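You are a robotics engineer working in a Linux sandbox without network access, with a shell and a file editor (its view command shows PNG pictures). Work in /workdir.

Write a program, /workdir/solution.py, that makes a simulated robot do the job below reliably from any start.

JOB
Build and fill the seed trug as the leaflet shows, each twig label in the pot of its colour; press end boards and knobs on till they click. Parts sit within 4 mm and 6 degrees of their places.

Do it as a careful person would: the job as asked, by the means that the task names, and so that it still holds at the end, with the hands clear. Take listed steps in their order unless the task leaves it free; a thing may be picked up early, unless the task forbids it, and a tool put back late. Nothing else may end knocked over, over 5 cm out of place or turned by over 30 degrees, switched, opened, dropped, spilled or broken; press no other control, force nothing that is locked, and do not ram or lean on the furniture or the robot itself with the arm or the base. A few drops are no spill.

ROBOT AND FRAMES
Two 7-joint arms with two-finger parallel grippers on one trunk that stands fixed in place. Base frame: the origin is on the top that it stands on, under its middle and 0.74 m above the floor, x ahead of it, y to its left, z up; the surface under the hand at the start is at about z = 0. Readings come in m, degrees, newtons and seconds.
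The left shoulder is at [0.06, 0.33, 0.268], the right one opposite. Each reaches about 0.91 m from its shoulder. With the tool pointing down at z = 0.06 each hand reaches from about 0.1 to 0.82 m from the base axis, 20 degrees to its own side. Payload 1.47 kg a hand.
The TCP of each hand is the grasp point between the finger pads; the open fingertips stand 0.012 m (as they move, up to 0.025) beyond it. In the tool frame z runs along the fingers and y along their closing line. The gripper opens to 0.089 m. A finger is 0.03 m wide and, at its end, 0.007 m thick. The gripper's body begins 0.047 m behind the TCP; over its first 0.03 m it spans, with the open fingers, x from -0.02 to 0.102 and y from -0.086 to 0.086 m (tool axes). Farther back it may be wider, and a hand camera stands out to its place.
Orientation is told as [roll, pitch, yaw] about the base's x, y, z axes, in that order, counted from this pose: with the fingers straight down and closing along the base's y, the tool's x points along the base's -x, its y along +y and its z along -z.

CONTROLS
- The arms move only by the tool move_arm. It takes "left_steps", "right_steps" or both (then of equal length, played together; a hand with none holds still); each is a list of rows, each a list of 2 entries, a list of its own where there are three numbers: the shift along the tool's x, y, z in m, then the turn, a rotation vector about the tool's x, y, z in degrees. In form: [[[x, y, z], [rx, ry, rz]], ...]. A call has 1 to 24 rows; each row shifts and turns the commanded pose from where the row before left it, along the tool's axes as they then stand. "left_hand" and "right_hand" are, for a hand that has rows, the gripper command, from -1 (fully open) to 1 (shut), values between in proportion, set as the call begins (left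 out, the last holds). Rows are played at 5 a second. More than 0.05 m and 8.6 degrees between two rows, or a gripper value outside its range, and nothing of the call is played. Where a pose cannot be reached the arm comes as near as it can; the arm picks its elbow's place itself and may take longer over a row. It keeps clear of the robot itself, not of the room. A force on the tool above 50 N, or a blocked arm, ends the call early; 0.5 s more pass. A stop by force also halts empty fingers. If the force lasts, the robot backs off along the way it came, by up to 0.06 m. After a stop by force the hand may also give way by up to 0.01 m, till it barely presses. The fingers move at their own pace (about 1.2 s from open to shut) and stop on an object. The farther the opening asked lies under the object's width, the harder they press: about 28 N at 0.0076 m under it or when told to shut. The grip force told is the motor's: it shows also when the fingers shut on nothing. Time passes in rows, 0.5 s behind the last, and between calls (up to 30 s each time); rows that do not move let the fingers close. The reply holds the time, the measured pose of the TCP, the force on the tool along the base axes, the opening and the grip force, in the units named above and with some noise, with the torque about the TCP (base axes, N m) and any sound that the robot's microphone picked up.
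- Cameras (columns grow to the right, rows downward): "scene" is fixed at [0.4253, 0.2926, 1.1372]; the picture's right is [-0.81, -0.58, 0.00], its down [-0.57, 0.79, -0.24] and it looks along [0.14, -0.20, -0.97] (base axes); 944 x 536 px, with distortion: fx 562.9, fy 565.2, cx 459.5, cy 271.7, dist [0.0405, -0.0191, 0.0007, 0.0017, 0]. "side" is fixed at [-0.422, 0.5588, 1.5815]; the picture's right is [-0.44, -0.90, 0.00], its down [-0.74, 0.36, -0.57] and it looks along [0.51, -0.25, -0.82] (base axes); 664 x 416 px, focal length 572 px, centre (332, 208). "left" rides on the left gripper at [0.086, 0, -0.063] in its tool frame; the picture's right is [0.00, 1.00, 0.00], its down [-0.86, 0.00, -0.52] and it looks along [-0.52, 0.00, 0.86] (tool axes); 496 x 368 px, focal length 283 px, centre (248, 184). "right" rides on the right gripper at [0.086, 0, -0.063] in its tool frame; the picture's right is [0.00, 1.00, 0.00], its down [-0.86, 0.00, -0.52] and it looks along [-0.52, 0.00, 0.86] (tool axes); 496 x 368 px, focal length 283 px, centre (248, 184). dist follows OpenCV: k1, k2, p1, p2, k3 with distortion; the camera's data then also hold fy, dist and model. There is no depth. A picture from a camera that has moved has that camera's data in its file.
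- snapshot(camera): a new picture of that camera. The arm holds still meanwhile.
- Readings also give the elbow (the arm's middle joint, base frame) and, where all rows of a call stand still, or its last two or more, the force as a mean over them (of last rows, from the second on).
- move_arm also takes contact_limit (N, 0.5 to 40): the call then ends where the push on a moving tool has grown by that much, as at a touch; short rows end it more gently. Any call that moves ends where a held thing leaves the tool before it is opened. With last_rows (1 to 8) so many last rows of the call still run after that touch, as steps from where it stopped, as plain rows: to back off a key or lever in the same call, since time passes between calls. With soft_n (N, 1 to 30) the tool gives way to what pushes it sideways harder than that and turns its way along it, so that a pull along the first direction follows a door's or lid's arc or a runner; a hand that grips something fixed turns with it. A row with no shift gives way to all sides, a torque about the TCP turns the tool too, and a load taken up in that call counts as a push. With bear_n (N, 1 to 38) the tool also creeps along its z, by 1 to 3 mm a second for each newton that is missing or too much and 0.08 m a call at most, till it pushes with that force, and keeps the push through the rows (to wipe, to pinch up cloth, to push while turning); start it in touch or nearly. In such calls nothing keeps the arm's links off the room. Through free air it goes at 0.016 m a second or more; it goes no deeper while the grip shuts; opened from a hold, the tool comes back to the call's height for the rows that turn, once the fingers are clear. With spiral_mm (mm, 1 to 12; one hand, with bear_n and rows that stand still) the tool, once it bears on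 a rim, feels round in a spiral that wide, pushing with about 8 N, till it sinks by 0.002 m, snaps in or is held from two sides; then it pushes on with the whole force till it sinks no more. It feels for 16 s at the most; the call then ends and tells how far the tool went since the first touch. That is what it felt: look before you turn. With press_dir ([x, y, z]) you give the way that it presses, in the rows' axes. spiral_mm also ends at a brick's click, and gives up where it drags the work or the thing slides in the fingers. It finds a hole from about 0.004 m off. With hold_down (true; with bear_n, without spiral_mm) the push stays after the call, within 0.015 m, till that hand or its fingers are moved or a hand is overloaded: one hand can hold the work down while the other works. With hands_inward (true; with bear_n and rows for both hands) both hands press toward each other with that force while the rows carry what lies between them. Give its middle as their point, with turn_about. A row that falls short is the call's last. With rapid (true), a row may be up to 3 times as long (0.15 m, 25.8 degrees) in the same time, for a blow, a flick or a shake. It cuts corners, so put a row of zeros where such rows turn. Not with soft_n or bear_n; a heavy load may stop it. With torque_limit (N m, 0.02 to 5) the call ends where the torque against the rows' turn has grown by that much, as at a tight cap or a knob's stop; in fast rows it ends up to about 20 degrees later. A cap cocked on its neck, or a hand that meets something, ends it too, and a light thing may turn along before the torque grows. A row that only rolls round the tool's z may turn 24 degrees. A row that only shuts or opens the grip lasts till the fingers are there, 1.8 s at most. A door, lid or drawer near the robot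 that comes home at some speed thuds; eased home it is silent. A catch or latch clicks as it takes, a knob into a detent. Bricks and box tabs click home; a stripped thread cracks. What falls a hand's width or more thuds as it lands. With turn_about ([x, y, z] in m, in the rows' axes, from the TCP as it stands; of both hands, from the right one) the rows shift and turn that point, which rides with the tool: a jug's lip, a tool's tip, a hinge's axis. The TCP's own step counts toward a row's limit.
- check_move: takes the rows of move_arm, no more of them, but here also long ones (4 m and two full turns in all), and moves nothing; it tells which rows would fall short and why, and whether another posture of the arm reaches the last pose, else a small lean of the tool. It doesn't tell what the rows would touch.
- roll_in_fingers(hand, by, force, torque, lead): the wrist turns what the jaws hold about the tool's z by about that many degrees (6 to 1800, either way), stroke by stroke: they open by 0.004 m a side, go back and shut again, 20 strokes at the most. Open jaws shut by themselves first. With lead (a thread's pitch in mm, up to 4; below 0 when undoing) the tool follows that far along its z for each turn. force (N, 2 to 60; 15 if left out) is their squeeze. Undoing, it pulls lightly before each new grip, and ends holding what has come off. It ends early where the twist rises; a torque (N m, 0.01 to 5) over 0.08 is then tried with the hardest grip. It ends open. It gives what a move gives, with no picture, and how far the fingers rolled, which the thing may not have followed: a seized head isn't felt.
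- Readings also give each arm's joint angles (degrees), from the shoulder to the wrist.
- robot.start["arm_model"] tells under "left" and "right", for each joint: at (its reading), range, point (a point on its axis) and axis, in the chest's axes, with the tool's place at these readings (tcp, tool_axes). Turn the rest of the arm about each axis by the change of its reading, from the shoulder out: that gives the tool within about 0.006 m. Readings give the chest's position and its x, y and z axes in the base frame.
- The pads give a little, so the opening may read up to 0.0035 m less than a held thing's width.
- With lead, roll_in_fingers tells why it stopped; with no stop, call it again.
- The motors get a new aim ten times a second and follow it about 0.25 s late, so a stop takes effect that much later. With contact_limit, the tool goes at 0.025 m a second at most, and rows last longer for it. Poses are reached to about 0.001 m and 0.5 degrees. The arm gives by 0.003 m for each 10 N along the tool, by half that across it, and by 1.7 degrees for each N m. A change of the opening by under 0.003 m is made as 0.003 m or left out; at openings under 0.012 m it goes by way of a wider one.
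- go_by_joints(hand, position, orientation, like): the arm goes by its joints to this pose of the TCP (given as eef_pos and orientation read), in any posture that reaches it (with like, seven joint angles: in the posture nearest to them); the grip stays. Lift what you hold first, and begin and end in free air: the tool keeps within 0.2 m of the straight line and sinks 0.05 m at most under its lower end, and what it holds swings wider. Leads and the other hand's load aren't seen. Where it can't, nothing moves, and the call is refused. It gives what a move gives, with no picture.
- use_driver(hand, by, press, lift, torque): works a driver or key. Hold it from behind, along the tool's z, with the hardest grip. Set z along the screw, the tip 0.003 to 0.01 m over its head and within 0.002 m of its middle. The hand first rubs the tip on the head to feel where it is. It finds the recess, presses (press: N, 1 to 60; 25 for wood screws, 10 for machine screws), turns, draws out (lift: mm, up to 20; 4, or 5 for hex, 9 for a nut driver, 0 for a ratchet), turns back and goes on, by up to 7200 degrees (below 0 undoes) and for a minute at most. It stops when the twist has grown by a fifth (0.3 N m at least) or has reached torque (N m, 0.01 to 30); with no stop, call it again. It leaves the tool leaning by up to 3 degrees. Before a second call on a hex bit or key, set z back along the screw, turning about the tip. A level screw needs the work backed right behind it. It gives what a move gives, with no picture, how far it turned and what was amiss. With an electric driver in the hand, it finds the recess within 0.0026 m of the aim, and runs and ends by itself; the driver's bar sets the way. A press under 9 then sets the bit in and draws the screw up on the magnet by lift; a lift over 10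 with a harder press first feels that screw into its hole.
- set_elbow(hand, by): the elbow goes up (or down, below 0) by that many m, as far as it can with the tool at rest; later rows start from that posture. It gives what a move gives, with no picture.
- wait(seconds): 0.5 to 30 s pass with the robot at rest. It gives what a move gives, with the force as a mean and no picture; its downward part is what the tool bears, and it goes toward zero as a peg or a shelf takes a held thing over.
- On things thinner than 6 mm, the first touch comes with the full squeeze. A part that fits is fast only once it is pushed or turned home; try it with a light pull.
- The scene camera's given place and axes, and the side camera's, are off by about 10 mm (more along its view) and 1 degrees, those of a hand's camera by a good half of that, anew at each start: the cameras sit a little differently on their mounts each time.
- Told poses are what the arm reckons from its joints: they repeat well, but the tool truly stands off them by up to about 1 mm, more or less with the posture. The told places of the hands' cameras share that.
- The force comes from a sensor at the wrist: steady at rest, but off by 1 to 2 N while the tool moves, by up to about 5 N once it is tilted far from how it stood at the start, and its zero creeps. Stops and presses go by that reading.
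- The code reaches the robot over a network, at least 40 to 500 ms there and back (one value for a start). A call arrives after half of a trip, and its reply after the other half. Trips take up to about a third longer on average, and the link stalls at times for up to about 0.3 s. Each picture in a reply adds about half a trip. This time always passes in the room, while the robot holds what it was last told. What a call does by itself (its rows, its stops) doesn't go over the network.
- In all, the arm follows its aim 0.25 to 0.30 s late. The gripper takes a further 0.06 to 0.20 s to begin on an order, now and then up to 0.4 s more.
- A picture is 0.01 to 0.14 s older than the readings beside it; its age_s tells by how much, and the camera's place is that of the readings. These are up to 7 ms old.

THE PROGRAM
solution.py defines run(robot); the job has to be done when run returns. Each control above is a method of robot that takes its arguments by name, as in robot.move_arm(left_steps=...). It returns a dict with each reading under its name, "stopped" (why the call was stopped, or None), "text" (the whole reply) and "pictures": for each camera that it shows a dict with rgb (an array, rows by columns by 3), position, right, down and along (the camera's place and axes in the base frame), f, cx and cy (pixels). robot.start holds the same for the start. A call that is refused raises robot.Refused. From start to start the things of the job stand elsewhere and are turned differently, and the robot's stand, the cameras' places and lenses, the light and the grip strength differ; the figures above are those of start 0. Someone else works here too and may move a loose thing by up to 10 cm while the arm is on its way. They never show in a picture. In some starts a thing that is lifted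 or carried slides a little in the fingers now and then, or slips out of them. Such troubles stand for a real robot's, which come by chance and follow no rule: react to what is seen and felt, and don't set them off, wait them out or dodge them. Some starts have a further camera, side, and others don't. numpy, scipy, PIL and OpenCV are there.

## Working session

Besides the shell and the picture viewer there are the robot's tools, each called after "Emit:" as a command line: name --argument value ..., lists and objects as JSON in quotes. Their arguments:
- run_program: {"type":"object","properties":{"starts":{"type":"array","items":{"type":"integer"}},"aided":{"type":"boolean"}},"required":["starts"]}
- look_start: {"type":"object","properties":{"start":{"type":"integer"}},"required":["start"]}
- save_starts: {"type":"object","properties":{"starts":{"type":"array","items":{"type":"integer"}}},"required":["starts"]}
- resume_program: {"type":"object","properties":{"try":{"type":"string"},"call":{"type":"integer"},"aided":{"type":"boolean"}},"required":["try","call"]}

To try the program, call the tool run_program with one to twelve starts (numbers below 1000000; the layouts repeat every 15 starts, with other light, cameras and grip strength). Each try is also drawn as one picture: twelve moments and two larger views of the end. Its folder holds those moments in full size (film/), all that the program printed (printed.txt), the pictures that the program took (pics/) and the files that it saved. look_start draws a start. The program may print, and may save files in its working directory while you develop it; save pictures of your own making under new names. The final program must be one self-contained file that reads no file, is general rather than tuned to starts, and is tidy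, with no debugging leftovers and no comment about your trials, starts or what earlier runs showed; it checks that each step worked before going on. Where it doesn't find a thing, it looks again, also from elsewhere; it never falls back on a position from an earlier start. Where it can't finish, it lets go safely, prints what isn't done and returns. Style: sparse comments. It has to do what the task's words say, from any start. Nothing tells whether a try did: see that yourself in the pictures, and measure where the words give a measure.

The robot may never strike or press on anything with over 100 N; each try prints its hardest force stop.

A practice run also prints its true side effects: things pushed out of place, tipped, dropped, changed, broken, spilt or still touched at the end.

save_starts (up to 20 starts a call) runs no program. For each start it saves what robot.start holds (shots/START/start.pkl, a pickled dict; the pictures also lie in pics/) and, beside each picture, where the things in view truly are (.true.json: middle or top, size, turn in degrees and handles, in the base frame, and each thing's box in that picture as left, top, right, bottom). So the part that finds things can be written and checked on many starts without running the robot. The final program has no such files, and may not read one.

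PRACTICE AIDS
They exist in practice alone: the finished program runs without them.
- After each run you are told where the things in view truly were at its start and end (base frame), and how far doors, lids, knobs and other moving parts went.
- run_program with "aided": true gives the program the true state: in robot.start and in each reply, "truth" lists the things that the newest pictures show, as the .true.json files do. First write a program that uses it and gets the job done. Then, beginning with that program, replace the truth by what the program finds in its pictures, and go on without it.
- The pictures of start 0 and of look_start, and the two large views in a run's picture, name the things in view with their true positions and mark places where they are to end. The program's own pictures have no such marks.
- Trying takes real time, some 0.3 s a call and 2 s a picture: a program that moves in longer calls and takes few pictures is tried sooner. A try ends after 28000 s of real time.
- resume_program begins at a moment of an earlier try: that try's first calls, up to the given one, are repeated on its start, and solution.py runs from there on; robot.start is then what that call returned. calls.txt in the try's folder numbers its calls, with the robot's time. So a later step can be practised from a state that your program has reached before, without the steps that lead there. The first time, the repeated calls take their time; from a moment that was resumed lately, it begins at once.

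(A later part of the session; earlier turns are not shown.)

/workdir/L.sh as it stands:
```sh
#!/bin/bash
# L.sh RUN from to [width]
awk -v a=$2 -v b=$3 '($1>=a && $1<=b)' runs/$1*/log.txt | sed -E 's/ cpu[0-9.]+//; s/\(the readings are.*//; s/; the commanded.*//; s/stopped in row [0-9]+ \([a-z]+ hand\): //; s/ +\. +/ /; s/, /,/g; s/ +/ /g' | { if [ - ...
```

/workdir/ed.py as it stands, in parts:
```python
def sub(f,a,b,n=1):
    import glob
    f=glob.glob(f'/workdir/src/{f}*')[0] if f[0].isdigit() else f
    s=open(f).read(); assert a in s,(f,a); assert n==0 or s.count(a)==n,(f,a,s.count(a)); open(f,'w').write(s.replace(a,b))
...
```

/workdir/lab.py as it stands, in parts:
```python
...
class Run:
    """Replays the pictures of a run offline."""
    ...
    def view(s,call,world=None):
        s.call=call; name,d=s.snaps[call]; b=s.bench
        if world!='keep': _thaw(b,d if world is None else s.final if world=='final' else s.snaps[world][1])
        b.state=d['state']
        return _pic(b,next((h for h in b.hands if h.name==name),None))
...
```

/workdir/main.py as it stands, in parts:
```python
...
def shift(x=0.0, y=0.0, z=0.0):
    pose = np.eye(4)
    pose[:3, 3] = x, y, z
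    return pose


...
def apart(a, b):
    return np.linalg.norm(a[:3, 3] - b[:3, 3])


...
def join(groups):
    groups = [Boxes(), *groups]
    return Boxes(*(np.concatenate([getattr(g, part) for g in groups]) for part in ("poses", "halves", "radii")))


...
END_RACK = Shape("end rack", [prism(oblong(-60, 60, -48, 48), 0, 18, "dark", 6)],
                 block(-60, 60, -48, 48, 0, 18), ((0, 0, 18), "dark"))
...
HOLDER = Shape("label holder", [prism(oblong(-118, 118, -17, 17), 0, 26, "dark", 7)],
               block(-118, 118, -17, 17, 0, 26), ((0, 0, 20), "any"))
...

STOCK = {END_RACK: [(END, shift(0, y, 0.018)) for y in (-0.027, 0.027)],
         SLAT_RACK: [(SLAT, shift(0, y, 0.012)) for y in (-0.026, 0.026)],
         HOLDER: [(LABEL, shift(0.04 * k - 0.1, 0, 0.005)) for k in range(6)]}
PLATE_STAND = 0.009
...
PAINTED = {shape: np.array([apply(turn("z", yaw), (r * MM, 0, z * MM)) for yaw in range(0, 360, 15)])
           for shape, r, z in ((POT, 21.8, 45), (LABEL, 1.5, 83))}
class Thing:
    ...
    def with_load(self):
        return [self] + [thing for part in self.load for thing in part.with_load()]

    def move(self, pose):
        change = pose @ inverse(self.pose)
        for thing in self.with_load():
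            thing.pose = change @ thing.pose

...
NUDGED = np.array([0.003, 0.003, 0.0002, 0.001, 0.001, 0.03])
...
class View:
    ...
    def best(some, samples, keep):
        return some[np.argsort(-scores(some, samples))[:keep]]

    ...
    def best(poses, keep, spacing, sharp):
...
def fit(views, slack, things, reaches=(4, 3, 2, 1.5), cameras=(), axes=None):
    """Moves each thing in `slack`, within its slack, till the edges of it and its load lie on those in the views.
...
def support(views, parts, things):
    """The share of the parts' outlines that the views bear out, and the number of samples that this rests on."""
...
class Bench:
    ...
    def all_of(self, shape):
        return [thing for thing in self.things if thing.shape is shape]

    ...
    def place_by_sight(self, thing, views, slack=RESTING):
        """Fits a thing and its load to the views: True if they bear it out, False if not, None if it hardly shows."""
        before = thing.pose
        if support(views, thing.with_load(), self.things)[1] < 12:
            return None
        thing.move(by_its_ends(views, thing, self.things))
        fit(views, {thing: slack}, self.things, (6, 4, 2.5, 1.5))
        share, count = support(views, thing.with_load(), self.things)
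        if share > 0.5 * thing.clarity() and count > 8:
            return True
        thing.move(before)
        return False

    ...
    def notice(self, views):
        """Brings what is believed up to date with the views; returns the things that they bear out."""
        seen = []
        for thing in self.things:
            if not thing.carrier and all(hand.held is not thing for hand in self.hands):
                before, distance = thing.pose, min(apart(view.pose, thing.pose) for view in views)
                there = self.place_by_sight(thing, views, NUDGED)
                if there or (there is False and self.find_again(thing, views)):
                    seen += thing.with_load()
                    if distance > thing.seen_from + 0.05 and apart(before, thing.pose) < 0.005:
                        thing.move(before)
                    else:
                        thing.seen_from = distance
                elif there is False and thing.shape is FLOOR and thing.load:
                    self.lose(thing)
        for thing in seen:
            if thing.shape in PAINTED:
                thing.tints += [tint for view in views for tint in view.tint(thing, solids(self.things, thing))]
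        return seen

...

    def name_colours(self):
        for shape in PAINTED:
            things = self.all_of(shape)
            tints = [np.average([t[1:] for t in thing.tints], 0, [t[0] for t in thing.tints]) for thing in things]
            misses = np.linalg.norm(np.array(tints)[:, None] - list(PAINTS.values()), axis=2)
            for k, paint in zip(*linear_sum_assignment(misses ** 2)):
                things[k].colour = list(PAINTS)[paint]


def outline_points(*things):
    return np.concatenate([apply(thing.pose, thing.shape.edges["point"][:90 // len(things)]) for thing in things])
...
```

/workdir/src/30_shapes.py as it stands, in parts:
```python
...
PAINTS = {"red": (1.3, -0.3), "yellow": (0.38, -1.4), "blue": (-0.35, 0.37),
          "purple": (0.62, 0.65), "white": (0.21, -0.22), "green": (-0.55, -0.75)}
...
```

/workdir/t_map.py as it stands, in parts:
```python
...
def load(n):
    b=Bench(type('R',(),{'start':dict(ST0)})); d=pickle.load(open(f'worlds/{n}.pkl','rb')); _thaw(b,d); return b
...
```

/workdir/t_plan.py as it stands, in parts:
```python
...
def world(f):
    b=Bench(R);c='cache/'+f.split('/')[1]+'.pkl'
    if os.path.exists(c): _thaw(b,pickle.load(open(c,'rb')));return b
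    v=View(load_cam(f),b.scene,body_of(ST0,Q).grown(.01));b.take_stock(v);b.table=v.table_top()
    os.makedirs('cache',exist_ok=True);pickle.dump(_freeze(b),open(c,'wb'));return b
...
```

```bash
cd /workdir && grep -n "def tint" -A32 src/40_sight.py; grep -n "PAINTS" src/*.py | head; grep -n "def take" -A14 src/50_hand.py; cat t_x5.py; cat dev/00_log.py | head -120; cat dev/exp.py
```

```text
184:    def tint(self, thing, others):
185-        """The colour of the thing's paint as (weight, red, blue), if it shows."""
186-        points = apply(thing.pose, PAINTED[thing.shape])
187-        points = points[self.frames(points)]
188-        points = points[~(others + self.body).hide(self.eye, points)]
189-        if len(points) < len(PAINTED[thing.shape]) / 3:
190-            return []
191-        r, g, b = self.read(self.logs, self.project(points)).T
192-        return [(len(points) / np.linalg.norm(points[0] - self.eye) ** 4, np.median(r - g), np.median(b - g))]
193-
194-    def hollowness(self, pose, others):
195-        """How much darker than its rim the middle of a knob's underside shows; 0 if that cannot be seen."""
196-        rings = apply(pose, [[apply(turn("z", yaw), (r, 0, 0)) for yaw in range(0, 360, 30)] for r in (0.002, 0.007)])
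197-        if (unit(self.eye - pose[:3, 3]) @ pose[:3, 2] > -0.4 or not self.frames(rings).all()
198-                or (others + self.body).hide(self.eye, rings[0]).any()):
199-            return 0.0
200-        middle, rim = (np.median(self.read(self.logs[..., 0], self.project(ring))) for ring in rings)
201-        return rim - middle - 0.3
202-
203-    def grain(self, pose, others):
204-        """Samples of how much browner the floor shows on the streaks of its grain than straight across from them."""
205-        pairs = [apply(pose, STREAKS * [1, side, 1]) for side in (1, -1)]
206-        shows = np.all([self.frames(points) & ~(others + self.body).hide(self.eye, points) for points in pairs], 0)
207-        on, opposite = (self.read(self.logs, self.project(points)) @ [1, 0, -1] for points in pairs)
208-        return (on - opposite)[shows]
209-
210-    def bare_table(self):
211-        """Spots on the table, and how far round each of them it shows bare."""
212-        spots = grid(*TABLE, 0.005)
213-        bare = (self.read(self.surfaces[SURFACES.index("any")], self.project(spots)) < 60) & self.frames(spots)
214-        bare = np.pad(bare.reshape(len(np.unique(spots[:, 1])), -1).astype(np.uint8), 1)
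215-        return spots, 0.005 * cv2.distanceTransform(cv2.medianBlur(bare, 3), cv2.DIST_L2, 5)[1:-1, 1:-1].ravel()
216-
src/30_shapes.py:3:PAINTS = {"red": (1.3, -0.3), "yellow": (0.38, -1.4), "blue": (-0.35, 0.37),
src/30_shapes.py:5:SURFACES = ("none", "any", "paint", "wood", "pale", "sage", "dark", "ruddy", "soil", "print", *PAINTS)
src/40_sight.py:78:        for paint in PAINTS.values():
src/60_bench.py:406:            misses = np.linalg.norm(np.array(tints)[:, None] - list(PAINTS.values()), axis=2)
src/60_bench.py:408:                things[k].colour = list(PAINTS)[paint]
85:    def take(self, thing, grasp):
86-        thing.rest_on(None)
87-        self.held, self.grasp, self.held_width = thing, grasp, self.opening
88-        self.grip = inverse(self.pose) @ thing.pose @ grasp.entry @ inverse(grasp.pose)
89-        self.square_grip()
90-
91-    def grip_slack(self):
92-        """How far the held part may sit off its grip; the turn of a small one is too hard to see."""
93-        return GRIPPED * [1, 1, 1, 1, min(self.held.shape.size / 0.06, 1) ** 2, 1] if self.grasp.firm else SETTLED
94-
95-    def grasp_as_held(self):
96-        grasp = copy.copy(self.grasp)
97-        grasp.pose = inverse(self.grip)
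98-        return grasp
99-
from lab import *
r=Run(sys.argv[1]); W=pickle.load(open(r.dir+'/world.pkl','rb'))
last=int(sys.argv[2])
for c in [c for c in r.calls if c<=last]:
    v=r.view(c,world=[k for k in r.calls if k>last][0]); b=r.bench; out=[]
    for t in b.all_of(LABEL):
        for w,x,y in v.tint(t,solids(b.things,t)): out.append('%s d%.2f (%.2f %.2f)'%(t.colour[:2],apart(v.pose,t.pose),x,y))
    if out: print(c,r.snaps[c][0],' '.join(out))


# ======== development only
import time as _time, pickle as _pickle, traceback as _tb
_T0=_time.time()
def pz(p): return '(%.1f %.1f %.1f y%.1f l%.1f)'%(*(p[:3,3]*1e3),yaw_of(p),lean_of(p))
def dz(a,b):
    d=untwist(inverse(a)@b); return '[%.1f %.1f %.1f | %.1f %.1f %.1f]'%(*(d[:3]*1e3),*np.degrees(d[3:]))
_LOG=[]; _TRUTH={}
def offsets(upto=10**9):
    """latest true offsets (mm, floor frame) of the parts that are near a seat"""
    last={}; fl=None
    for c in sorted(_TRUTH):
        if c>upto: break
        fl=next((t for t in _TRUTH[c] if t[0]=='trug floor'),fl)
        if not fl: continue
        F=inverse(flat(*fl[1][:2],0,fl[2]))
        for n,p,yaw,tilt in _TRUTH[c]:
            key=next((k for k in ('end board','slat','plate','thumb pot','label','handle','knob') if k in n and 'rack' not in n and 'holder' not in n),None)
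            if not key or p is None: continue
            seats={'end board':[(x,0,74.5) for x in(105,-105)],'slat':[(0,y,32.5) for y in(70.2,-70.2)],'plate':[(0,0,35)],'thumb pot':[(*q,37) for q in POT_PLACES.values()],'label':[(*q,70) for q in POT_PLACES.values()],'handle':[(0,0,132)],'knob':[(x,0,148) for x in(105,-105)]}[key]
            d=apply(F,p)*1e3-np.array(seats); k=np.linalg.norm(d,axis=1).argmin()
            if np.linalg.norm(d[k])<15: last[key,k]=(c,n,d[k],tilt)
    return last
def verdict():
    L=offsets()
    if not L: return
    o=[]
    for key in ('end board','slat','plate','thumb pot','label','handle','knob'):
        V=[v for (k,_),v in L.items() if k==key]
        o.append('%s x%d'%(key[-5:].strip(),len(V))+(' %.1f/%.0f'%(max(np.linalg.norm(v[2]) for v in V),max(v[3] or 0 for v in V)) if V else ''))
    print('TRUE',', '.join(o))
def log(*a):
    _LOG.append('%3d %s'%(Spy.calls,' '.join(map(str,a))))
    if len(_LOG)%20==0: flush()
def flush(): open('log.txt','w').write('\n'.join(_LOG)+'\n')
class Spy:
    calls=0; pics=[]
    def __init__(s,r): s.r=r; s.start=r.start; s.Refused=r.Refused
    def __getattr__(s,m):
        def f(**k):
            Spy.calls+=1
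            try: o=getattr(s.r,m)(**k)
            except s.Refused as e: log('REFUSED',m,e); raise
            if m=='snapshot':
                T=o.get('truth') or []; T=T['things'] if isinstance(T,dict) else T
                _TRUTH[Spy.calls]=[(t['name'],t.get('centre') or t.get('top'),t.get('yaw'),t.get('tilt')) for t in T]; return o
            h=k.get('hand') or ('left' if 'left_steps' in k else 'right')
            if m=='check_move': log('check',o['text']); return o
            extra=[l for l in o['text'].split('\n') if not l.startswith(('left_','right_','time','chest','left joints','right joints','stops so'))]
            log('  .',m[:4],h[0],len(k.get(h+'_steps',[])),' '.join(f'{a[:5]}={b:.2g}' for a,b in k.items() if isinstance(b,(int,float))),'t%.0f'%o['time'],
                (np.array(o[h+'_eef_pos'])*1e3).round(1).tolist(),'F',o[h+'_ft_force'],'w%.1f'%(o[h+'_grip_width']*1e3),'q',np.round(o[h+'_joint angles']).astype(int).tolist(),'miss%.0f'%abs(np.subtract(k['like'],o[h+'_joint angles'])).max() if 'like' in k else '',' | '.join(extra).replace('the force on the tool changed by as much as was asked; the commanded pose now lies on the row\'s line, as far along as the tool got','TOUCH')[:300])
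            return o
        return f
def _draw(view,things,S=2):
    im=cv2.resize((255*(view.rgb/255)**.75).astype(np.uint8),None,fx=S,fy=S,interpolation=cv2.INTER_CUBIC)
    for t in things:
        e,o=view.visible_edges(t,solids(things,t))
        for u,k in zip((view.project(e['point'])+.5)*S-.5,o):
            cv2.circle(im,(int(round(u[0])),int(round(u[1]))),1,(255,0,255) if k else (0,255,255),-1)
    return im
def _freeze(bench):
    return dict(things=[(t.shape.name,t.pose,t.colour,bench.things.index(t.carrier) if t.carrier in bench.things else -1,t.tints) for t in bench.things],
        cams={h.name:(h.camera.pose,h.camera.table) for h in bench.hands}|{'scene':(bench.scene.pose,bench.scene.table)},
        held={h.name:(bench.things.index(h.held),h.grip,h.held_width) for h in bench.hands if h.held},grasps={h.name:dict(vars(h.grasp)) for h in bench.hands if h.held},berth=bench.berth,
        state={k:v for k,v in bench.state.items() if k not in('pictures','truth','text')})
def _thaw(bench,d):
    shapes={s.name:s for s in (FLOOR,END,SLAT,PLATE,HANDLE,POT,LABEL,KNOB,END_RACK,SLAT_RACK,HOLDER,LEAFLET,PLATE_FRAME)}
    bench.things=[Thing(shapes[n],p) for n,p,*_ in d['things']]
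    for t,(n,p,c,k,ti) in zip(bench.things,d['things']):
        t.colour,t.tints=c,list(ti)
        if k>=0: t.rest_on(bench.things[k])
    for h in bench.hands:
        h.camera.pose,h.camera.table=d['cams'][h.name]
        h.held=None
        if h.name in d['held']: k,h.grip,h.held_width=d['held'][h.name]; h.held=bench.things[k]
        if h.name in d.get('grasps',{}): g=d['grasps'][h.name]; h.grasp=next((x for x in GRASPS[h.held.shape]+FALLEN_GRASPS[h.held.shape] if np.allclose(x.entry,g['entry']) and x.wide==g['wide']),GRASPS[h.held.shape][0])
    bench.scene.pose,bench.scene.table=d['cams']['scene']; bench.berth=d['berth']
_SNAPS={}
_pic=Bench.picture
def _picture(self,hand=None):
    v=_pic(self,hand); v.call=Spy.calls; v.name=hand.name if hand else 'scene'
    _SNAPS[Spy.calls]=(v.name,_freeze(self)); log('PIC',v.name); return v
Bench.picture=_picture
def _wrap(cls,name,show):
    f=getattr(cls,name)
    def g(self,*a,**k):
        t=_time.process_time(); r=f(self,*a,**k); m=show(self,r,*a,**k)
        if m: log(name,m,'cpu%.1f'%(_time.process_time()-t))
        return r
    setattr(cls,name,g)
_wrap(Bench,'find_again',lambda s,r,t,*a,**k:f'{t} {r} {pz(t.pose)}')
_wrap(Bench,'take_stock',lambda s,r,*v:s.missing() and 'missing '+str([m.name for m in s.missing()]))
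_wrap(Bench,'calibrate',lambda s,r,v:f'{bool(r)} '+' '.join(dz(np.eye(4),c.pose) for c in [h.camera for h in s.hands]+[s.scene])+' nudges '+' '.join(dz(np.eye(4),x.nudge) for x in r or []))
_wrap(Hand,'route',lambda s,r,g,t:t and r is None and 'NONE')
_wrap(Hand,'explore',lambda s,r,*a:f'{r and len(r)}')
def dump(bench):
    flush(); _pickle.dump(_TRUTH,open('truth.pkl','wb')); _pickle.dump((_SNAPS,_freeze(bench)),open('snaps.pkl','wb'))
    print('real %.0f s cpu %.0f s'%(_time.time()-_T0,_time.process_time()))
_wrap(Bench,'adjust',lambda s,r,v:' '.join(dz(np.eye(4),c.pose) for c in [h.camera for h in s.hands]+[s.scene])+' sup '+' '.join('%.2f'%support([x],s.things,s.things)[0] for x in v))
_wrap(Bench,'make_sure_of',lambda s,r,sh:f'{sh.name} {pz(s.all_of(sh)[0].pose)}')
_sh=Job.sight_held
def _sh2(s,hand,eyes=None,carrier=None):
    f=carrier.pose if carrier else None;v=_sh(s,hand,eyes,carrier);T=s.bench.things
    log('HELD',hand.held,'slide',dz(np.eye(4),hand.grip@hand.grasp.pose),'sup',[np.round(support([x],[hand.held],T),2).tolist() for x in v],*(['carrier',dz(f,carrier.pose),[np.round(support([x],carrier.with_load(),T),2).tolist() for x in v]] if carrier else []));return v
Job.sight_held=_sh2
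_wrap(Job,'plan_for',lambda s,r,t,p:'NONE' if not r else f'{r[0].thing} {r[0].hand.name} tilt {180-lean_of(r[0].grasp.pose):.0f} cost {r[0].cost:.1f} {pz(r[0].thing.pose)} '+('' if r[1] is p else 'VIA '+pz(r[1].pose)))
_wrap(Job,'meeting',lambda s,r,g,p:f'{g.name[0]} {pz(r[1].take.part)} c{r[1].cost:.1f} d{apart(r[1].take.tool,g.arm.tool(r[0])[0])*1e3:.0f}' if r else 'NONE')
_wrap(Job,'post_watcher',lambda s,r,*a:len(r)<2 and 'NOWATCH')
_wrap(Job,'insert',lambda s,r,h,p,e:'LEFT '+dz(s.tool_for(h,p),h.pose))
_wrap(Bench,'spot',lambda s,r,t,v,*a:f'{t} n{len(v)} %.2f %s %s'%(r[0],pz(r[1]),r[2]))
_fits=Place.fits
def _fits2(s,t,*a):
    r=_fits(s,t,*a)
    if apart(s.pose,t.pose)<.03: log('FITS',t,r,dz(nearest_turn(s.pose,t.shape,t.pose),t.pose))
    return r
Place.fits=_fits2
_print=print
def _say(*a):
    log('SAY',*a)
_run=run; _Job=Job; _J=[]
def Job(r):
    _J.append(_Job(r)); return _J[0]
_wrap(_Job,'prepare',lambda s,r:_pickle.dump(_freeze(s.bench),open('world.pkl','wb')))
_wrap(_Job,'inspect',lambda s,r:'done')
_wrap(Bench,'right_way_round',lambda s,r,f,v:'%s grain %.3f'%(pz(r),np.concatenate([x.grain(r,solids(s.things,f)) for x in v]).mean()))
_build=_Job.build
def _build2(s):
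    try: _build(s)
    except Trouble: raise
    except Exception: print(_tb.format_exc()[-700:]); raise
_Job.build=_build2
def run(robot):
    try:
        _run(Spy(robot)); _J[0].bench.picture(); verdict()
    except Exception: print(_tb.format_exc()[-700:])
    dump(_J[0].bench)
```

```bash
cd /workdir && cat lab.py | head -50; ls runs | tail -70 | tr '\n' ' '; sed -n 1,6p src/30_shapes.py; cat > t_tints.py <<'E'
from lab import *
import glob,os
P=np.array(list(PAINTS.values())); N=list(PAINTS)
def name(T):
    ti=[np.average([t[1:] for t in x],0,[t[0] for t in x]) for x in T]
    m=np.linalg.norm(np.array(ti)[:,None]-P,axis=2)
    a,b=linear_sum_assignment(m**2)
    return [N[k] for k in b], m[a,b].max()
for d in sorted(glob.glob('runs/0[34]*')):
    try:
        W=pickle.load(open(d+'/world.pkl','rb')); S,F=pickle.load(open(d+'/snaps.pkl','rb'))
    except Exception as e: continue
    o=[]
    for sh in ('pot','label'):
        A=[t for t in W['things'] if t[0]==sh]
        if len(A)<6 or not all(t[4] for t in A): continue
        n,m=name([t[4] for t in A]); bad=0; worst=0
        for c in sorted(S):
            B=[t for t in S[c][1]['things'] if t[0]==sh]
            if len(B)<6 or not all(t[2] for t in B): continue
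            n2,m2=name([t[4] for t in B]); worst=max(worst,m2)
            if n2!=[t[2] for t in B]: bad+=1
        o.append('%s %.2f later %.2f %s'%(sh,m,worst,'DIFF%d'%bad if bad else ''))
    print(os.path.basename(d),' | '.join(o))
E
python3 t_tints.py > v/tints.txt; wc -l v/tints.txt; awk '{print}' v/tints.txt | sort -k8 -n | tail -25; grep DIFF v/tints.txt
```

```text
import sys,time,json,glob,pickle,os
exec(open('/workdir/main.py').read()); exec(open('/workdir/dev/00_log.py').read())
from PIL import Image
from tools import load_cam,sheet
ST0=pickle.load(open('/workdir/shots/0/start.pkl','rb'))
def body_of(st,q=None):
    out=[MAST]
    for h in HANDS:
        arm=Arm(st['arm_model'][h],st['chest position'])
        j=st[h+'_joint angles'] if q is None else q[h]
        out+=arm.links(j)+[arm.column,hand_boxes(FULL_OPENING).at(arm.tool(j))]
    return join(out)
def draw(view,things,S=1.0,crop=None,gamma=0.75,body=False):
    im=cv2.resize((255*(view.rgb/255)**gamma).astype(np.uint8),None,fx=S,fy=S,interpolation=cv2.INTER_CUBIC)
    if body:
        m=cv2.resize(view.free_of(view.body),im.shape[1::-1],interpolation=cv2.INTER_NEAREST)
        im[cv2.morphologyEx(m,cv2.MORPH_GRADIENT,np.ones((2,2)))>0]=(255,255,0)
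    for t in things:
        e,o=view.visible_edges(t,solids(things,t))
        for u,k in zip((view.project(e['point'])+.5)*S-.5,o):
            cv2.circle(im,(int(round(u[0])),int(round(u[1]))),int(S>=1.9),(255,0,255) if k else (0,255,255),-1)
    if crop: im=im[max(0,int(crop[1]*S)):int(crop[3]*S),max(0,int(crop[0]*S)):int(crop[2]*S)]
    return im
class Run:
    """Replays the pictures of a run offline."""
    class Refused(Exception): pass
    def __init__(s,name):
        s.dir=glob.glob(f'/workdir/runs/{name}*')[0]; s.snaps,s.final=pickle.load(open(s.dir+'/snaps.pkl','rb')); s.start=ST0
        s.files=sorted(f for f in glob.glob(s.dir+'/pics/*.png') if not os.path.basename(f).startswith('000'))
        s.files.sort(key=lambda f:int(os.path.basename(f).split('_')[0])); s.calls=sorted(s.snaps); s.files=s.files[-len(s.calls):]; s.bench=Bench(s)
    def snapshot(s,camera): return {'pictures':{camera:load_cam(s.files[s.calls.index(s.call)])}}
    def view(s,call,world=None):
        s.call=call; name,d=s.snaps[call]; b=s.bench
        if world!='keep': _thaw(b,d if world is None else s.final if world=='final' else s.snaps[world][1])
        b.state=d['state']
        return _pic(b,next((h for h in b.hands if h.name==name),None))
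def residuals(pairs,things,round_=False,reach=2.5):
    """pairs: (view,thing). Prints the median outward miss (mm) of each edge."""
    G={}
    for v,t in pairs:
        e,o=v.visible_edges(t,solids(things,t))
        if not len(e): continue
        px,n,w=v.match(e,o,reach); d=np.linalg.norm(e['point']-v.eye,axis=1)
        m=((px-v.project(e['point']))*n).sum(1)*d/v.lens[0,0]*1e3; l=placed(e,inverse(t.pose))
        for q,al,f,oo,mm,ww,dd in zip(l['point']*1e3,l['along'],l['faces'],o,m,w,d):
            if ww<.3 or dd>.4: continue
            if round_: key=('ring' if abs(al[2])<.01 else 'side',round(float(q[2]),1),round(float(np.hypot(*q[:2])),1),'out' if oo else 'in')
            else: key=tuple('*' if abs(a)>.1 else str(round(abs(x) if i<2 else x,1)) for i,(x,a) in enumerate(zip(q,al)))+('out' if oo else 'in',)
            G.setdefault(key,[]).append(mm)
    for k in sorted(G):
036_start82 036_start84 036_start86 036_start89 037_start84 038_start101 038_start76 038_start80 038_start83 038_start85 038_start86 038_start87 038_start88 038_start90 038_start99 039_start100 039_start102 039_start104 039_start116 039_start87 039_start92 039_start93 039_start94 039_start96 039_start97 040_start116 041_start96 042_start105 042_start106 042_start107 042_start108 042_start109 042_start110 042_start111 042_start112 042_start113 042_start114 043_start107 043_start109 043_start112 043_start113 043_start115 043_start117 043_start118 043_start119 043_start120 043_start121 044_start118 045_start118 045_start120 045_start122 045_start123 045_start124 045_start125 045_start126 045_start127 045_start128 045_start129 046_start130 046_start131 046_start132 046_start133 046_start134 046_start135 046_start136 046_start137 046_start138 046_start139 046_start140 046_start141 # ----------------------------------------------------------------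 the shapes of the parts

PAINTS = {"red": (1.3, -0.3), "yellow": (0.38, -1.4), "blue": (-0.35, 0.37),
          "purple": (0.62, 0.65), "white": (0.21, -0.22), "green": (-0.55, -0.75)}
SURFACES = ("none", "any", "paint", "wood", "pale", "sage", "dark", "ruddy", "soil", "print", *PAINTS)
EDGE = np.dtype([("point", float, 3), ("along", float, 3), ("out", float, 3), ("faces", float, (2, 3)),
111 v/tints.txt
042_start112 pot 0.41 later 0.23  | label 0.24 later 0.11 
032_start11 pot 0.50 later 0.16  | label 0.25 later 0.18 
039_start100 pot 0.46 later 0.18  | label 0.27 later 0.14 
038_start101 pot 0.85 later 0.18  | label 0.29 later 0.14 
039_start116 pot 0.62 later 0.17  | label 0.29 later 0.08 
031_start13 pot 0.41 later 0.27  | label 0.30 later 0.36 
039_start104 pot 0.65 later 0.23  | label 0.30 later 0.20 
035_start67 pot 0.42 later 0.19  | label 0.31 later 0.11 
036_start75 pot 0.56 later 0.26  | label 0.31 later 0.11 
031_start11 pot 0.48 later 0.15  | label 0.32 later 0.26 
030_start55 pot 0.55 later 0.24  | label 0.34 later 0.26 
032_start13 pot 0.47 later 0.32  | label 0.36 later 0.20 
036_start82 pot 0.42 later 0.25  | label 0.37 later 0.18 
046_start130 pot 0.58 later 0.27  | label 0.38 later 0.11 
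042_start108 pot 0.63 later 0.21  | label 0.40 later 0.07 
045_start123 pot 0.49 later 0.23  | label 0.44 later 0.09 
045_start125 pot 0.45 later 0.24  | label 0.44 later 0.13 
046_start138 pot 0.61 later 0.23  | label 0.51 later 0.26 
035_start70 pot 0.65 later 0.25  | label 0.53 later 0.11 
041_start96 pot 0.25 later 0.25  | label 0.55 later 0.56 
036_start89 pot 0.57 later 0.22  | label 0.59 later 0.13 
035_start63 pot 0.54 later 0.20  | label 0.61 later 0.12 
030_start48 pot 0.77 later 0.25  | label 0.64 later 0.10 
039_start93 pot 0.61 later 0.19  | label 0.66 later 0.12 
046_start137 pot 0.42 later 0.28  | label 0.94 later 0.11 DIFF130
046_start137 pot 0.42 later 0.28  | label 0.94 later 0.11 DIFF130
```

```bash
cd /workdir && grep -n "^def by_its_ends" -A34 src/40_sight.py; grep -n "^def support" -A22 src/40_sight.py; grep -n "def find" -A45 src/40_sight.py; Q=1 ./L.sh 046_start137 1 60 200 | grep -v "^ *[0-9]* *\. " | head -40
```

```text
250:def by_its_ends(views, thing, things):
251-    """The handle's sides look alike wherever it lies along them: its pose, slid to where its colour begins and ends."""
252-    if thing.shape is not HANDLE:
253-        return thing.pose
254-    xs, slides = np.arange(-250, 251), np.arange(-110, 111)
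255-    out, scores = abs(xs - slides[:, None]), np.zeros(len(slides))
256-    for view, (y, z) in itertools.product(views, ((0, 12), (0, 0), (11, 6), (-11, 6))):
257-        points = apply(thing.pose, np.c_[xs, 0 * xs + y, 0 * xs + z] * MM)
258-        facing = ramp(unit(view.eye - points) @ thing.pose[:3, :3] @ unit(np.array([0, y, z - 6])), 0.2, 0.5)
259-        hiding = solids(things, thing).grown(2 * MM) + view.body.grown(12 * MM)
260-        weights = facing * (view.frames(points) & ~hiding.hide(view.eye, points))
261-        weights *= ramp(np.linalg.norm(points - view.eye, axis=1), 0.6, 0.25)
262-        pixels = view.project(points)
263-        own = (weights > 0) & (abs(xs) < 122) & (view.read(view.surfaces[thing.shape.heart_surface], pixels) > 128)
264-        if own.sum() > 30:
265-            colours = view.read(view.logs, pixels)
266-            r, g, b = (colours - np.median(colours[own], 0)).T
267-            likeness = (2 * ramp(np.hypot(r - g, b - g), 0.3, 0.15) - 1.3) * ramp(r, -1.1, -0.7)
268-            expected = np.select([(abs(out - 105) < 4) & (y == 0), out < 122, out < 135], [-0.5, 1, -0.5])
269-            scores += expected @ (weights * likeness)
270-    best = slides[(scores - 0.02 * abs(slides)).argmax()]
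271-    return thing.pose @ shift(best * MM) if scores.max() > scores[abs(slides) < 5].max() + 8 else thing.pose
272-
273-
274-def best_pose(masks, shape, turned, shifts, spread):
275-    """The pose, near one of the turned poses after one of the shifts, at which the outline shows best, and how well."""
276-    if not len(turned) or not len(shifts):
277-        return None, 0.0
278-
279-    def scores(some, samples):
280-        return outline_scores(masks, shape, some, samples)
281-
282-    def best(some, samples, keep):
283-        return some[np.argsort(-scores(some, samples))[:keep]]
284-
419:def support(views, parts, things):
420-    """The share of the parts' outlines that the views bear out, and the number of samples that this rests on."""
421-    hits = []
422-    for part, view in itertools.product(parts, views):
423-        edges, outline = view.visible_edges(part, solids(things, part))
424-        edges = edges[outline & (edges["surface"] > 0)]
425-        if len(edges):
426-            near = max(1.2, 1.1 * MM * view.lens[0, 0] / apart(view.pose, part.pose))
427-            pixels, normals, weights = view.match(edges, np.ones(len(edges), bool), np.ceil(2 * near))
428-            misses = abs(((pixels - view.project(edges["point"])) * normals).sum(1))
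429-            x, y = np.rint(pixels - 2 * normals).clip(0, view.size - 1).astype(int).T
430-            hits.append((misses < near) & (weights > 0.15) & (view.surfaces[edges["surface"], y, x] > 60))
431-    hits = np.concatenate([[], *hits])
432-    return (hits.mean() if len(hits) else 0.0), len(hits)
433-
434-
135:    def find(self, shape, rest, covered, around=None, within=0.14):
136-        """Where the shape shows best, resting on the table as `rest` does, and how well."""
137-        mask = self.free_of(self.body + covered)
138-        step = 0.006 if shape.name == LEAFLET.name else 0.004
139-        spots = grid(*TABLE, step) if around is None else grid(*np.add.outer(around[:2], (-within, within)), step)
140-        heart = apply(rest, shape.heart)
141-        hearts = spots + heart * UP
142-        pixels = self.project(hearts)
143-        standing = lean_of(rest) < 1
144-        shows = self.read(self.surfaces[shape.heart_surface if standing else SURFACES.index("any")], pixels) > 70
145-        spots = spots[self.frames(hearts) & shows & (self.read(mask, pixels) > 0) & ~is_rim(shape, spots)]
146-        centred = shift(-heart[0], -heart[1]) @ rest
147-        turn_step = np.degrees(1.7 * step / max(shape.radius, 0 if standing else 0.045))
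148-        yaws = np.arange(0, (shape.repeat if standing else 360) or 1, turn_step)
149-        turned = np.array([turn("z", yaw) @ centred for yaw in yaws])
150-        if shape.name == LEAFLET.name and len(spots):
151-            turned = turned[turned[:, :3, :3] @ LEAFLET_FACE[:3, 2] @ unit(self.eye - np.median(spots, 0)) > 0.5]
152-
153-        def spread(some, scale):
154-            turns = CHANCE.normal(size=(len(some), 1)) * np.radians(turn_step) * scale * 0.6 * (len(yaws) > 1)
155-            some[:, :3, :3] = Rotation.from_rotvec(turns * UP).as_matrix() @ some[:, :3, :3]
156-            some[:, :2, 3] += CHANCE.normal(size=(len(some), 2)) * step * scale * 0.6
157-            return some
158-
159-        return best_pose({self: mask}, shape, turned, spots, spread)
160-
161-    def misfits(self, surface, things):
162-        """For each pixel, how much it speaks against a part that is not among the things having this surface there."""
163-        like = [SURFACES.index(name) for name in LOOKALIKES.get(SURFACES[surface], ())] + [surface]
164-        alike = [thing for thing in things if np.isin(thing.edges()["surface"], like).any()]
165-        on_table = 1 - self.free_of(TABLE_TOP)
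166-        unknown, bare = (self.free_of(self.body + join(thing.boxes().grown(2 * MM) for thing in some)) & on_table
167-                         for some in (alike, things))
168-        shows = cv2.morphologyEx((self.surfaces[surface] > 128) & unknown, cv2.MORPH_OPEN, np.ones((3, 3)))
169-        return np.minimum(np.sqrt(cv2.distanceTransform(1 - shows, cv2.DIST_L2, 3) / 30), np.where(bare, 1.0, 0.4))
170-
171-    def visible_edges(self, thing, others):
172-        """The thing's edge samples that show in this view, and which of them lie on its outline."""
173-        edges = placed(thing.edges(), thing.pose)
174-        sight = unit(self.eye - edges["point"])
175-        facing = np.einsum("nij,nj->ni", edges["faces"], sight) > 0
176-        outline = facing[:, 0] != facing[:, 1]
177-        keep = (outline | (facing[:, 0] & edges["sharp"])) & self.frames(edges["point"], 6)
178-        keep &= (abs((sight * edges["along"]).sum(1)) < 0.95) & ~np.isin(edges["surface"], BLOTCHES)
179-        edges, outline, sight = edges[keep], outline[keep], sight[keep]
180-        lifted = edges["point"] + 0.3 * MM * edges["out"] + MM * sight
 1 move l 8 t2 [404.3,225.2,400.1] F [-0.1,0.1,0.0] w88.8 q [49,-24,-24,109,-9,93,-153] 
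 2 go_b l 0 t6 [196.7,637.1,409.4] F [0.1,0.2,-0.1] w88.8 q [-66,-25,0,111,0,94,0] miss0 
 3 go_b l 0 t7 [224.6,698.7,276.3] F [-0.2,0.1,0.2] w88.8 q [-64,-6,-1,114,0,82,0] miss2 
 4 move r 9 t10 [544.6,-261.3,400.5] F [0.1,0.1,0.1] w88.8 q [-61,25,91,82,-25,97,-154] 
 5 go_b r 0 t14 [196.4,-637.3,410.1] F [0.2,-0.2,-0.1] w88.8 q [-66,-25,0,111,0,94,0] miss0 
 6 go_b r 0 t15 [224.2,-698.3,275.8] F [0.4,-0.3,-0.3] w88.8 q [-65,-6,-1,114,0,82,0] miss1 
 7 PIC scene
 7 take_stock missing ['knob']
 8 go_b r 0 t27 [440.9,-184.0,479.1] F [0.1,0.0,-0.4] w88.8 q [22,-5,4,81,-8,106,-81] miss4 
 9 PIC right
 9 take_stock missing ['knob']
 9 make_sure_of leaflet (471.2 -314.8 0.0 y-179.2 l0.0)
 10 go_b l 0 t31 [493.8,456.4,229.4] F [-0.2,0.1,0.2] w88.8 q [-41,-2,20,119,11,66,50] miss20 
 11 go_b l 0 t33 [485.1,83.5,188.9] F [-0.3,0.2,0.0] w88.8 q [22,2,2,124,22,48,100] miss2 
 12 PIC left
 13 go_b l 0 t38 [486.1,-14.0,201.8] F [0.0,0.2,0.0] w88.8 q [36,18,4,99,-4,66,-48] miss5 
 14 PIC left
 15 go_b l 0 t43 [289.5,-41.9,171.4] F [-0.2,0.0,0.3] w88.8 q [84,8,1,132,-64,75,139] miss3 
 16 PIC left
 17 go_b r 0 t46 [486.5,82.0,189.9] F [0.1,0.2,-0.6] w88.8 q [49,39,-1,68,-11,88,-39] miss1 
 18 PIC right
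 19 go_b r 0 t51 [485.7,-14.7,201.7] F [0.0,0.1,-0.2] w88.8 q [37,11,-2,108,3,59,124] miss2 
 20 PIC right
 20 explore 13
 21 go_b l 0 t61 [270.5,214.1,261.5] F [0.1,0.0,0.1] w88.8 q [72,-16,3,145,-42,107,12] miss2 
 22 go_b l 0 t65 [223.6,699.2,276.2] F [-0.1,0.1,-0.1] w88.8 q [-61,-6,-5,114,0,82,0] miss5 
 23 go_b r 0 t67 [282.4,10.8,171.4] F [0.5,-0.7,0.8] w88.8 q [80,-5,4,149,-77,64,139] miss3 
 24 PIC right
 24 calibrate True [6.5 1.1 4.5 | -0.1 -0.4 -0.1] [0.8 -2.5 9.9 | 1.1 0.1 0.5] [0.0 0.0 0.0 | 0.0 0.0 0.0] nudges [0.5 0.1 -0.3 | -0.0 0.0 0.0] [-0.4 -0.3 0.0 | 0.0 -0.0 0.0] [-0.0 0.4 0.1 | -0.0 0.0 
 24 take_stock missing ['slat rack','label holder','pot','knob']
 24 take_stock missing ['slat rack','pot','knob']
 24 take_stock missing ['slat rack','pot','knob']
 24 take_stock missing ['slat rack','pot','knob']
 24 take_stock missing ['slat rack','pot','knob']
 24 take_stock missing ['slat rack','pot','knob']
 24 adjust [6.9 1.0 4.8 | -0.1 -0.5 -0.1] [0.6 -2.4 10.3 | 1.1 0.2 0.4] [0.0 0.0 0.0 | 0.0 0.0 0.0] sup 0.63 0.65 0.74 0.59 0.63 0.75
 24 right_way_round (486.8 25.2 -0.3 y-178.3 l0.1) grain 0.055
 24 find_again label holder False (335.1 20.7 -0.1 y166.2 l0.0)
 24 find_again label holder False (335.1 20.7 -0.1 y166.2 l0.0)
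 24 find_again label holder False (335.1 20.7 -0.1 y166.2 l0.0)
```

```bash
cd /workdir && cat > t_pitch.py <<'E'
from lab import *
from multiprocessing import Pool
def one(name):
    r=Run(name); out=[]
    for c in r.calls[::3]:
        if r.snaps[c][0]=='scene': continue
        if not all(t[2] for t in r.snaps[c][1]['things'] if t[0]=='label'): continue
        v=r.view(c); b=r.bench
        H=b.all_of(HOLDER)
        if not H or not H[0].load or not H[0].load[0].colour: continue
        h=H[0]; p=h.pose
        s,n=support([v],h.with_load(),b.things)
        if n<12: continue
        fit([v],{h:NUDGED},b.things,(6,4,2.5,1.5)); p=h.pose
        ev=[]
        t=time.process_time()
        for k in range(-3,4):
            h.move(p@shift(.04*k)); s,n=support([v],h.with_load(),b.things); ev.append(((s-.5)*n,s,n))
        t=time.process_time()-t
        o=max((e for k,e in enumerate(ev) if k!=3))
        out.append((name,c,len(h.load),ev[3][0],ev[3][1],ev[3][2],o[0],o[1],t))
    return out
if __name__=='__main__':
    with Pool(4) as P: R=sum(P.map(one,['046_start%d'%k for k in (130,131,132,133,134,135,136,138)]),[])
    print(len(R),'cpu',np.mean([x[-1] for x in R]))
    d=np.array([x[6]-x[3] for x in R]); print(np.percentile(d,[0,10,50,90,99,100]).round(0))
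    for x in sorted(R,key=lambda x:x[3]-x[6])[:14]: print(x[0],x[1],x[2],np.round(x[3:8],2))
E
nproc; python3 t_pitch.py
```

```text
2
231 cpu 0.05122462803896101
[-180.  -99.  -35.   -5.    1.    3.]
046_start133 389 6 [ 2.    0.64 14.    5.5   1.  ]
046_start136 294 6 [12.5   0.75 51.   13.5   0.78]
046_start130 309 6 [ 7.    0.65 46.    7.5   0.73]
046_start135 303 6 [ 7.   1.  14.   7.5  1. ]
046_start133 137 6 [ 35.5    0.75 143.    35.5    0.75]
046_start134 356 6 [ 6.  1. 12.  6.  1.]
046_start130 337 6 [25.    0.76 96.   24.5   0.75]
046_start132 442 4 [ 7.    0.68 40.    6.5   0.76]
046_start130 297 6 [ 9.5  0.6 91.   8.5  0.6]
046_start136 269 6 [ 4.    0.65 26.    3.    0.65]
046_start135 484 1 [ 6.    0.93 14.    5.    1.  ]
046_start136 148 6 [ 1.    0.53 32.   -0.    0.  ]
046_start136 378 5 [ 8.    0.9  20.    6.    0.64]
046_start130 449 3 [ 4.5   0.7  23.    1.5   0.71]
```

```bash
cd /workdir && python3 - <<'E'
from ed import sub
sub('40','''def best_pose(masks, shape''','''def by_its_pitch(views, thing, things):
    """The holder looks much alike when it is whole pitches off: its pose, slid to the pitch that is borne out best."""
    def evidence(pitches):
        thing.move(believed @ shift(PITCH * pitches))
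        share, count = support(views, thing.with_load(), things)
        thing.move(believed)
        return (share - 0.5) * count + 10 * (pitches == 0)

    believed = thing.pose
    return believed @ shift(PITCH * max(range(-3, 4), key=evidence)) if thing.shape is HOLDER else believed


def best_pose(masks, shape''')
sub('30','''STOCK = {END_RACK''','''PITCH = 0.04
STOCK = {END_RACK''')
sub('30','shift(0.04 * k - 0.1, 0, 0.005)','shift(PITCH * (k - 2.5), 0, 0.005)')
sub('60','''        fit(views, {thing: slack}, self.things, (6, 4, 2.5, 1.5))
        share, count = support(views, thing.with_load(), self.things)
        if share > 0.5''','''        fit(views, {thing: slack}, self.things, (6, 4, 2.5, 1.5))
        thing.move(by_its_pitch(views, thing, self.things))
        share, count = support(views, thing.with_load(), self.things)
        if share > 0.5''')
sub('60','''                    seen += thing.with_load()
                    if distance''','''                    seen += thing.with_load()
                    if apart(before, thing.pose) > 0.015:
                        for part in thing.with_load():
                            part.tints = [(0.01 * weight, *tint) for weight, *tint in part.tints if part.colour]
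                    if distance''')
sub('60','''    def name_colours(self):
        for shape in PAINTED:
            things = self.all_of(shape)
            tints = [np.average([t[1:] for t in thing.tints], 0, [t[0] for t in thing.tints]) for thing in things]
            misses = np.linalg.norm(np.array(tints)[:, None] - list(PAINTS.values()), axis=2)
            for k, paint in zip(*linear_sum_assignment(misses ** 2)):
                things[k].colour = list(PAINTS)[paint]
''','''    def name_colours(self):
        """Shares the paints out among the pots and among the labels, going most by those seen from close by."""
        for shape in PAINTED:
            things = self.all_of(shape)
            weights = [[weight for weight, *_ in thing.tints] for thing in things]
            tints = [np.average(thing.tints, 0, some)[1:] for thing, some in zip(things, weights)]
            misses = np.linalg.norm(np.array(tints)[:, None] - list(PAINTS.values()), axis=2)
            for k, paint in zip(*linear_sum_assignment(misses ** 2 * np.sqrt([[sum(some)] for some in weights]))):
                things[k].colour = list(PAINTS)[paint]
''')
E
grep -n "PITCH\|pitch" src/*.py | head -20; cat ed.py
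```

```text
src/20_arm.py:85:        pitch = np.arctan2(along[:, 0] * np.cos(bearing) + along[:, 1] * np.sin(bearing), along[:, 2]) % (2 * np.pi)
src/20_arm.py:86:        out = np.hypot(knee[:, 0], knee[:, 1]) + 0.076 * np.cos(pitch)
src/20_arm.py:87:        height = knee[:, 2] - 0.076 * np.sin(pitch)
src/20_arm.py:95:        joints[:, 5] = np.degrees(pitch) - joints[:, 1] - joints[:, 3]
src/30_shapes.py:197:PITCH = 0.04
src/30_shapes.py:200:         HOLDER: [(LABEL, shift(PITCH * (k - 2.5), 0, 0.005)) for k in range(6)]}
src/40_sight.py:274:def by_its_pitch(views, thing, things):
src/40_sight.py:275:    """The holder looks much alike when it is whole pitches off: its pose, slid to the pitch that is borne out best."""
src/40_sight.py:276:    def evidence(pitches):
src/40_sight.py:277:        thing.move(believed @ shift(PITCH * pitches))
src/40_sight.py:280:        return (share - 0.5) * count + 10 * (pitches == 0)
src/40_sight.py:283:    return believed @ shift(PITCH * max(range(-3, 4), key=evidence)) if thing.shape is HOLDER else believed
src/60_bench.py:128:        thing.move(by_its_pitch(views, thing, self.things))
src/80_job.py:133:        leans = [turn("x", roll) for roll in (0, 25, -25, 45, -45)] + [turn("y", pitch) for pitch in (40, -40, 90, -90)]
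def sub(f,a,b,n=1):
    import glob
    f=glob.glob(f'/workdir/src/{f}*')[0] if f[0].isdigit() else f
    s=open(f).read(); assert a in s,(f,a); assert n==0 or s.count(a)==n,(f,a,s.count(a)); open(f,'w').write(s.replace(a,b))
def span(f,a,b,new):
    """replace from the start of a up to the start of b"""
    import glob
    f=glob.glob(f'/workdir/src/{f}*')[0] if f[0].isdigit() else f
    s=open(f).read(); i=s.index(a); j=s.index(b,i+1) if b else len(s); open(f,'w').write(s[:i]+new+s[j:])
```

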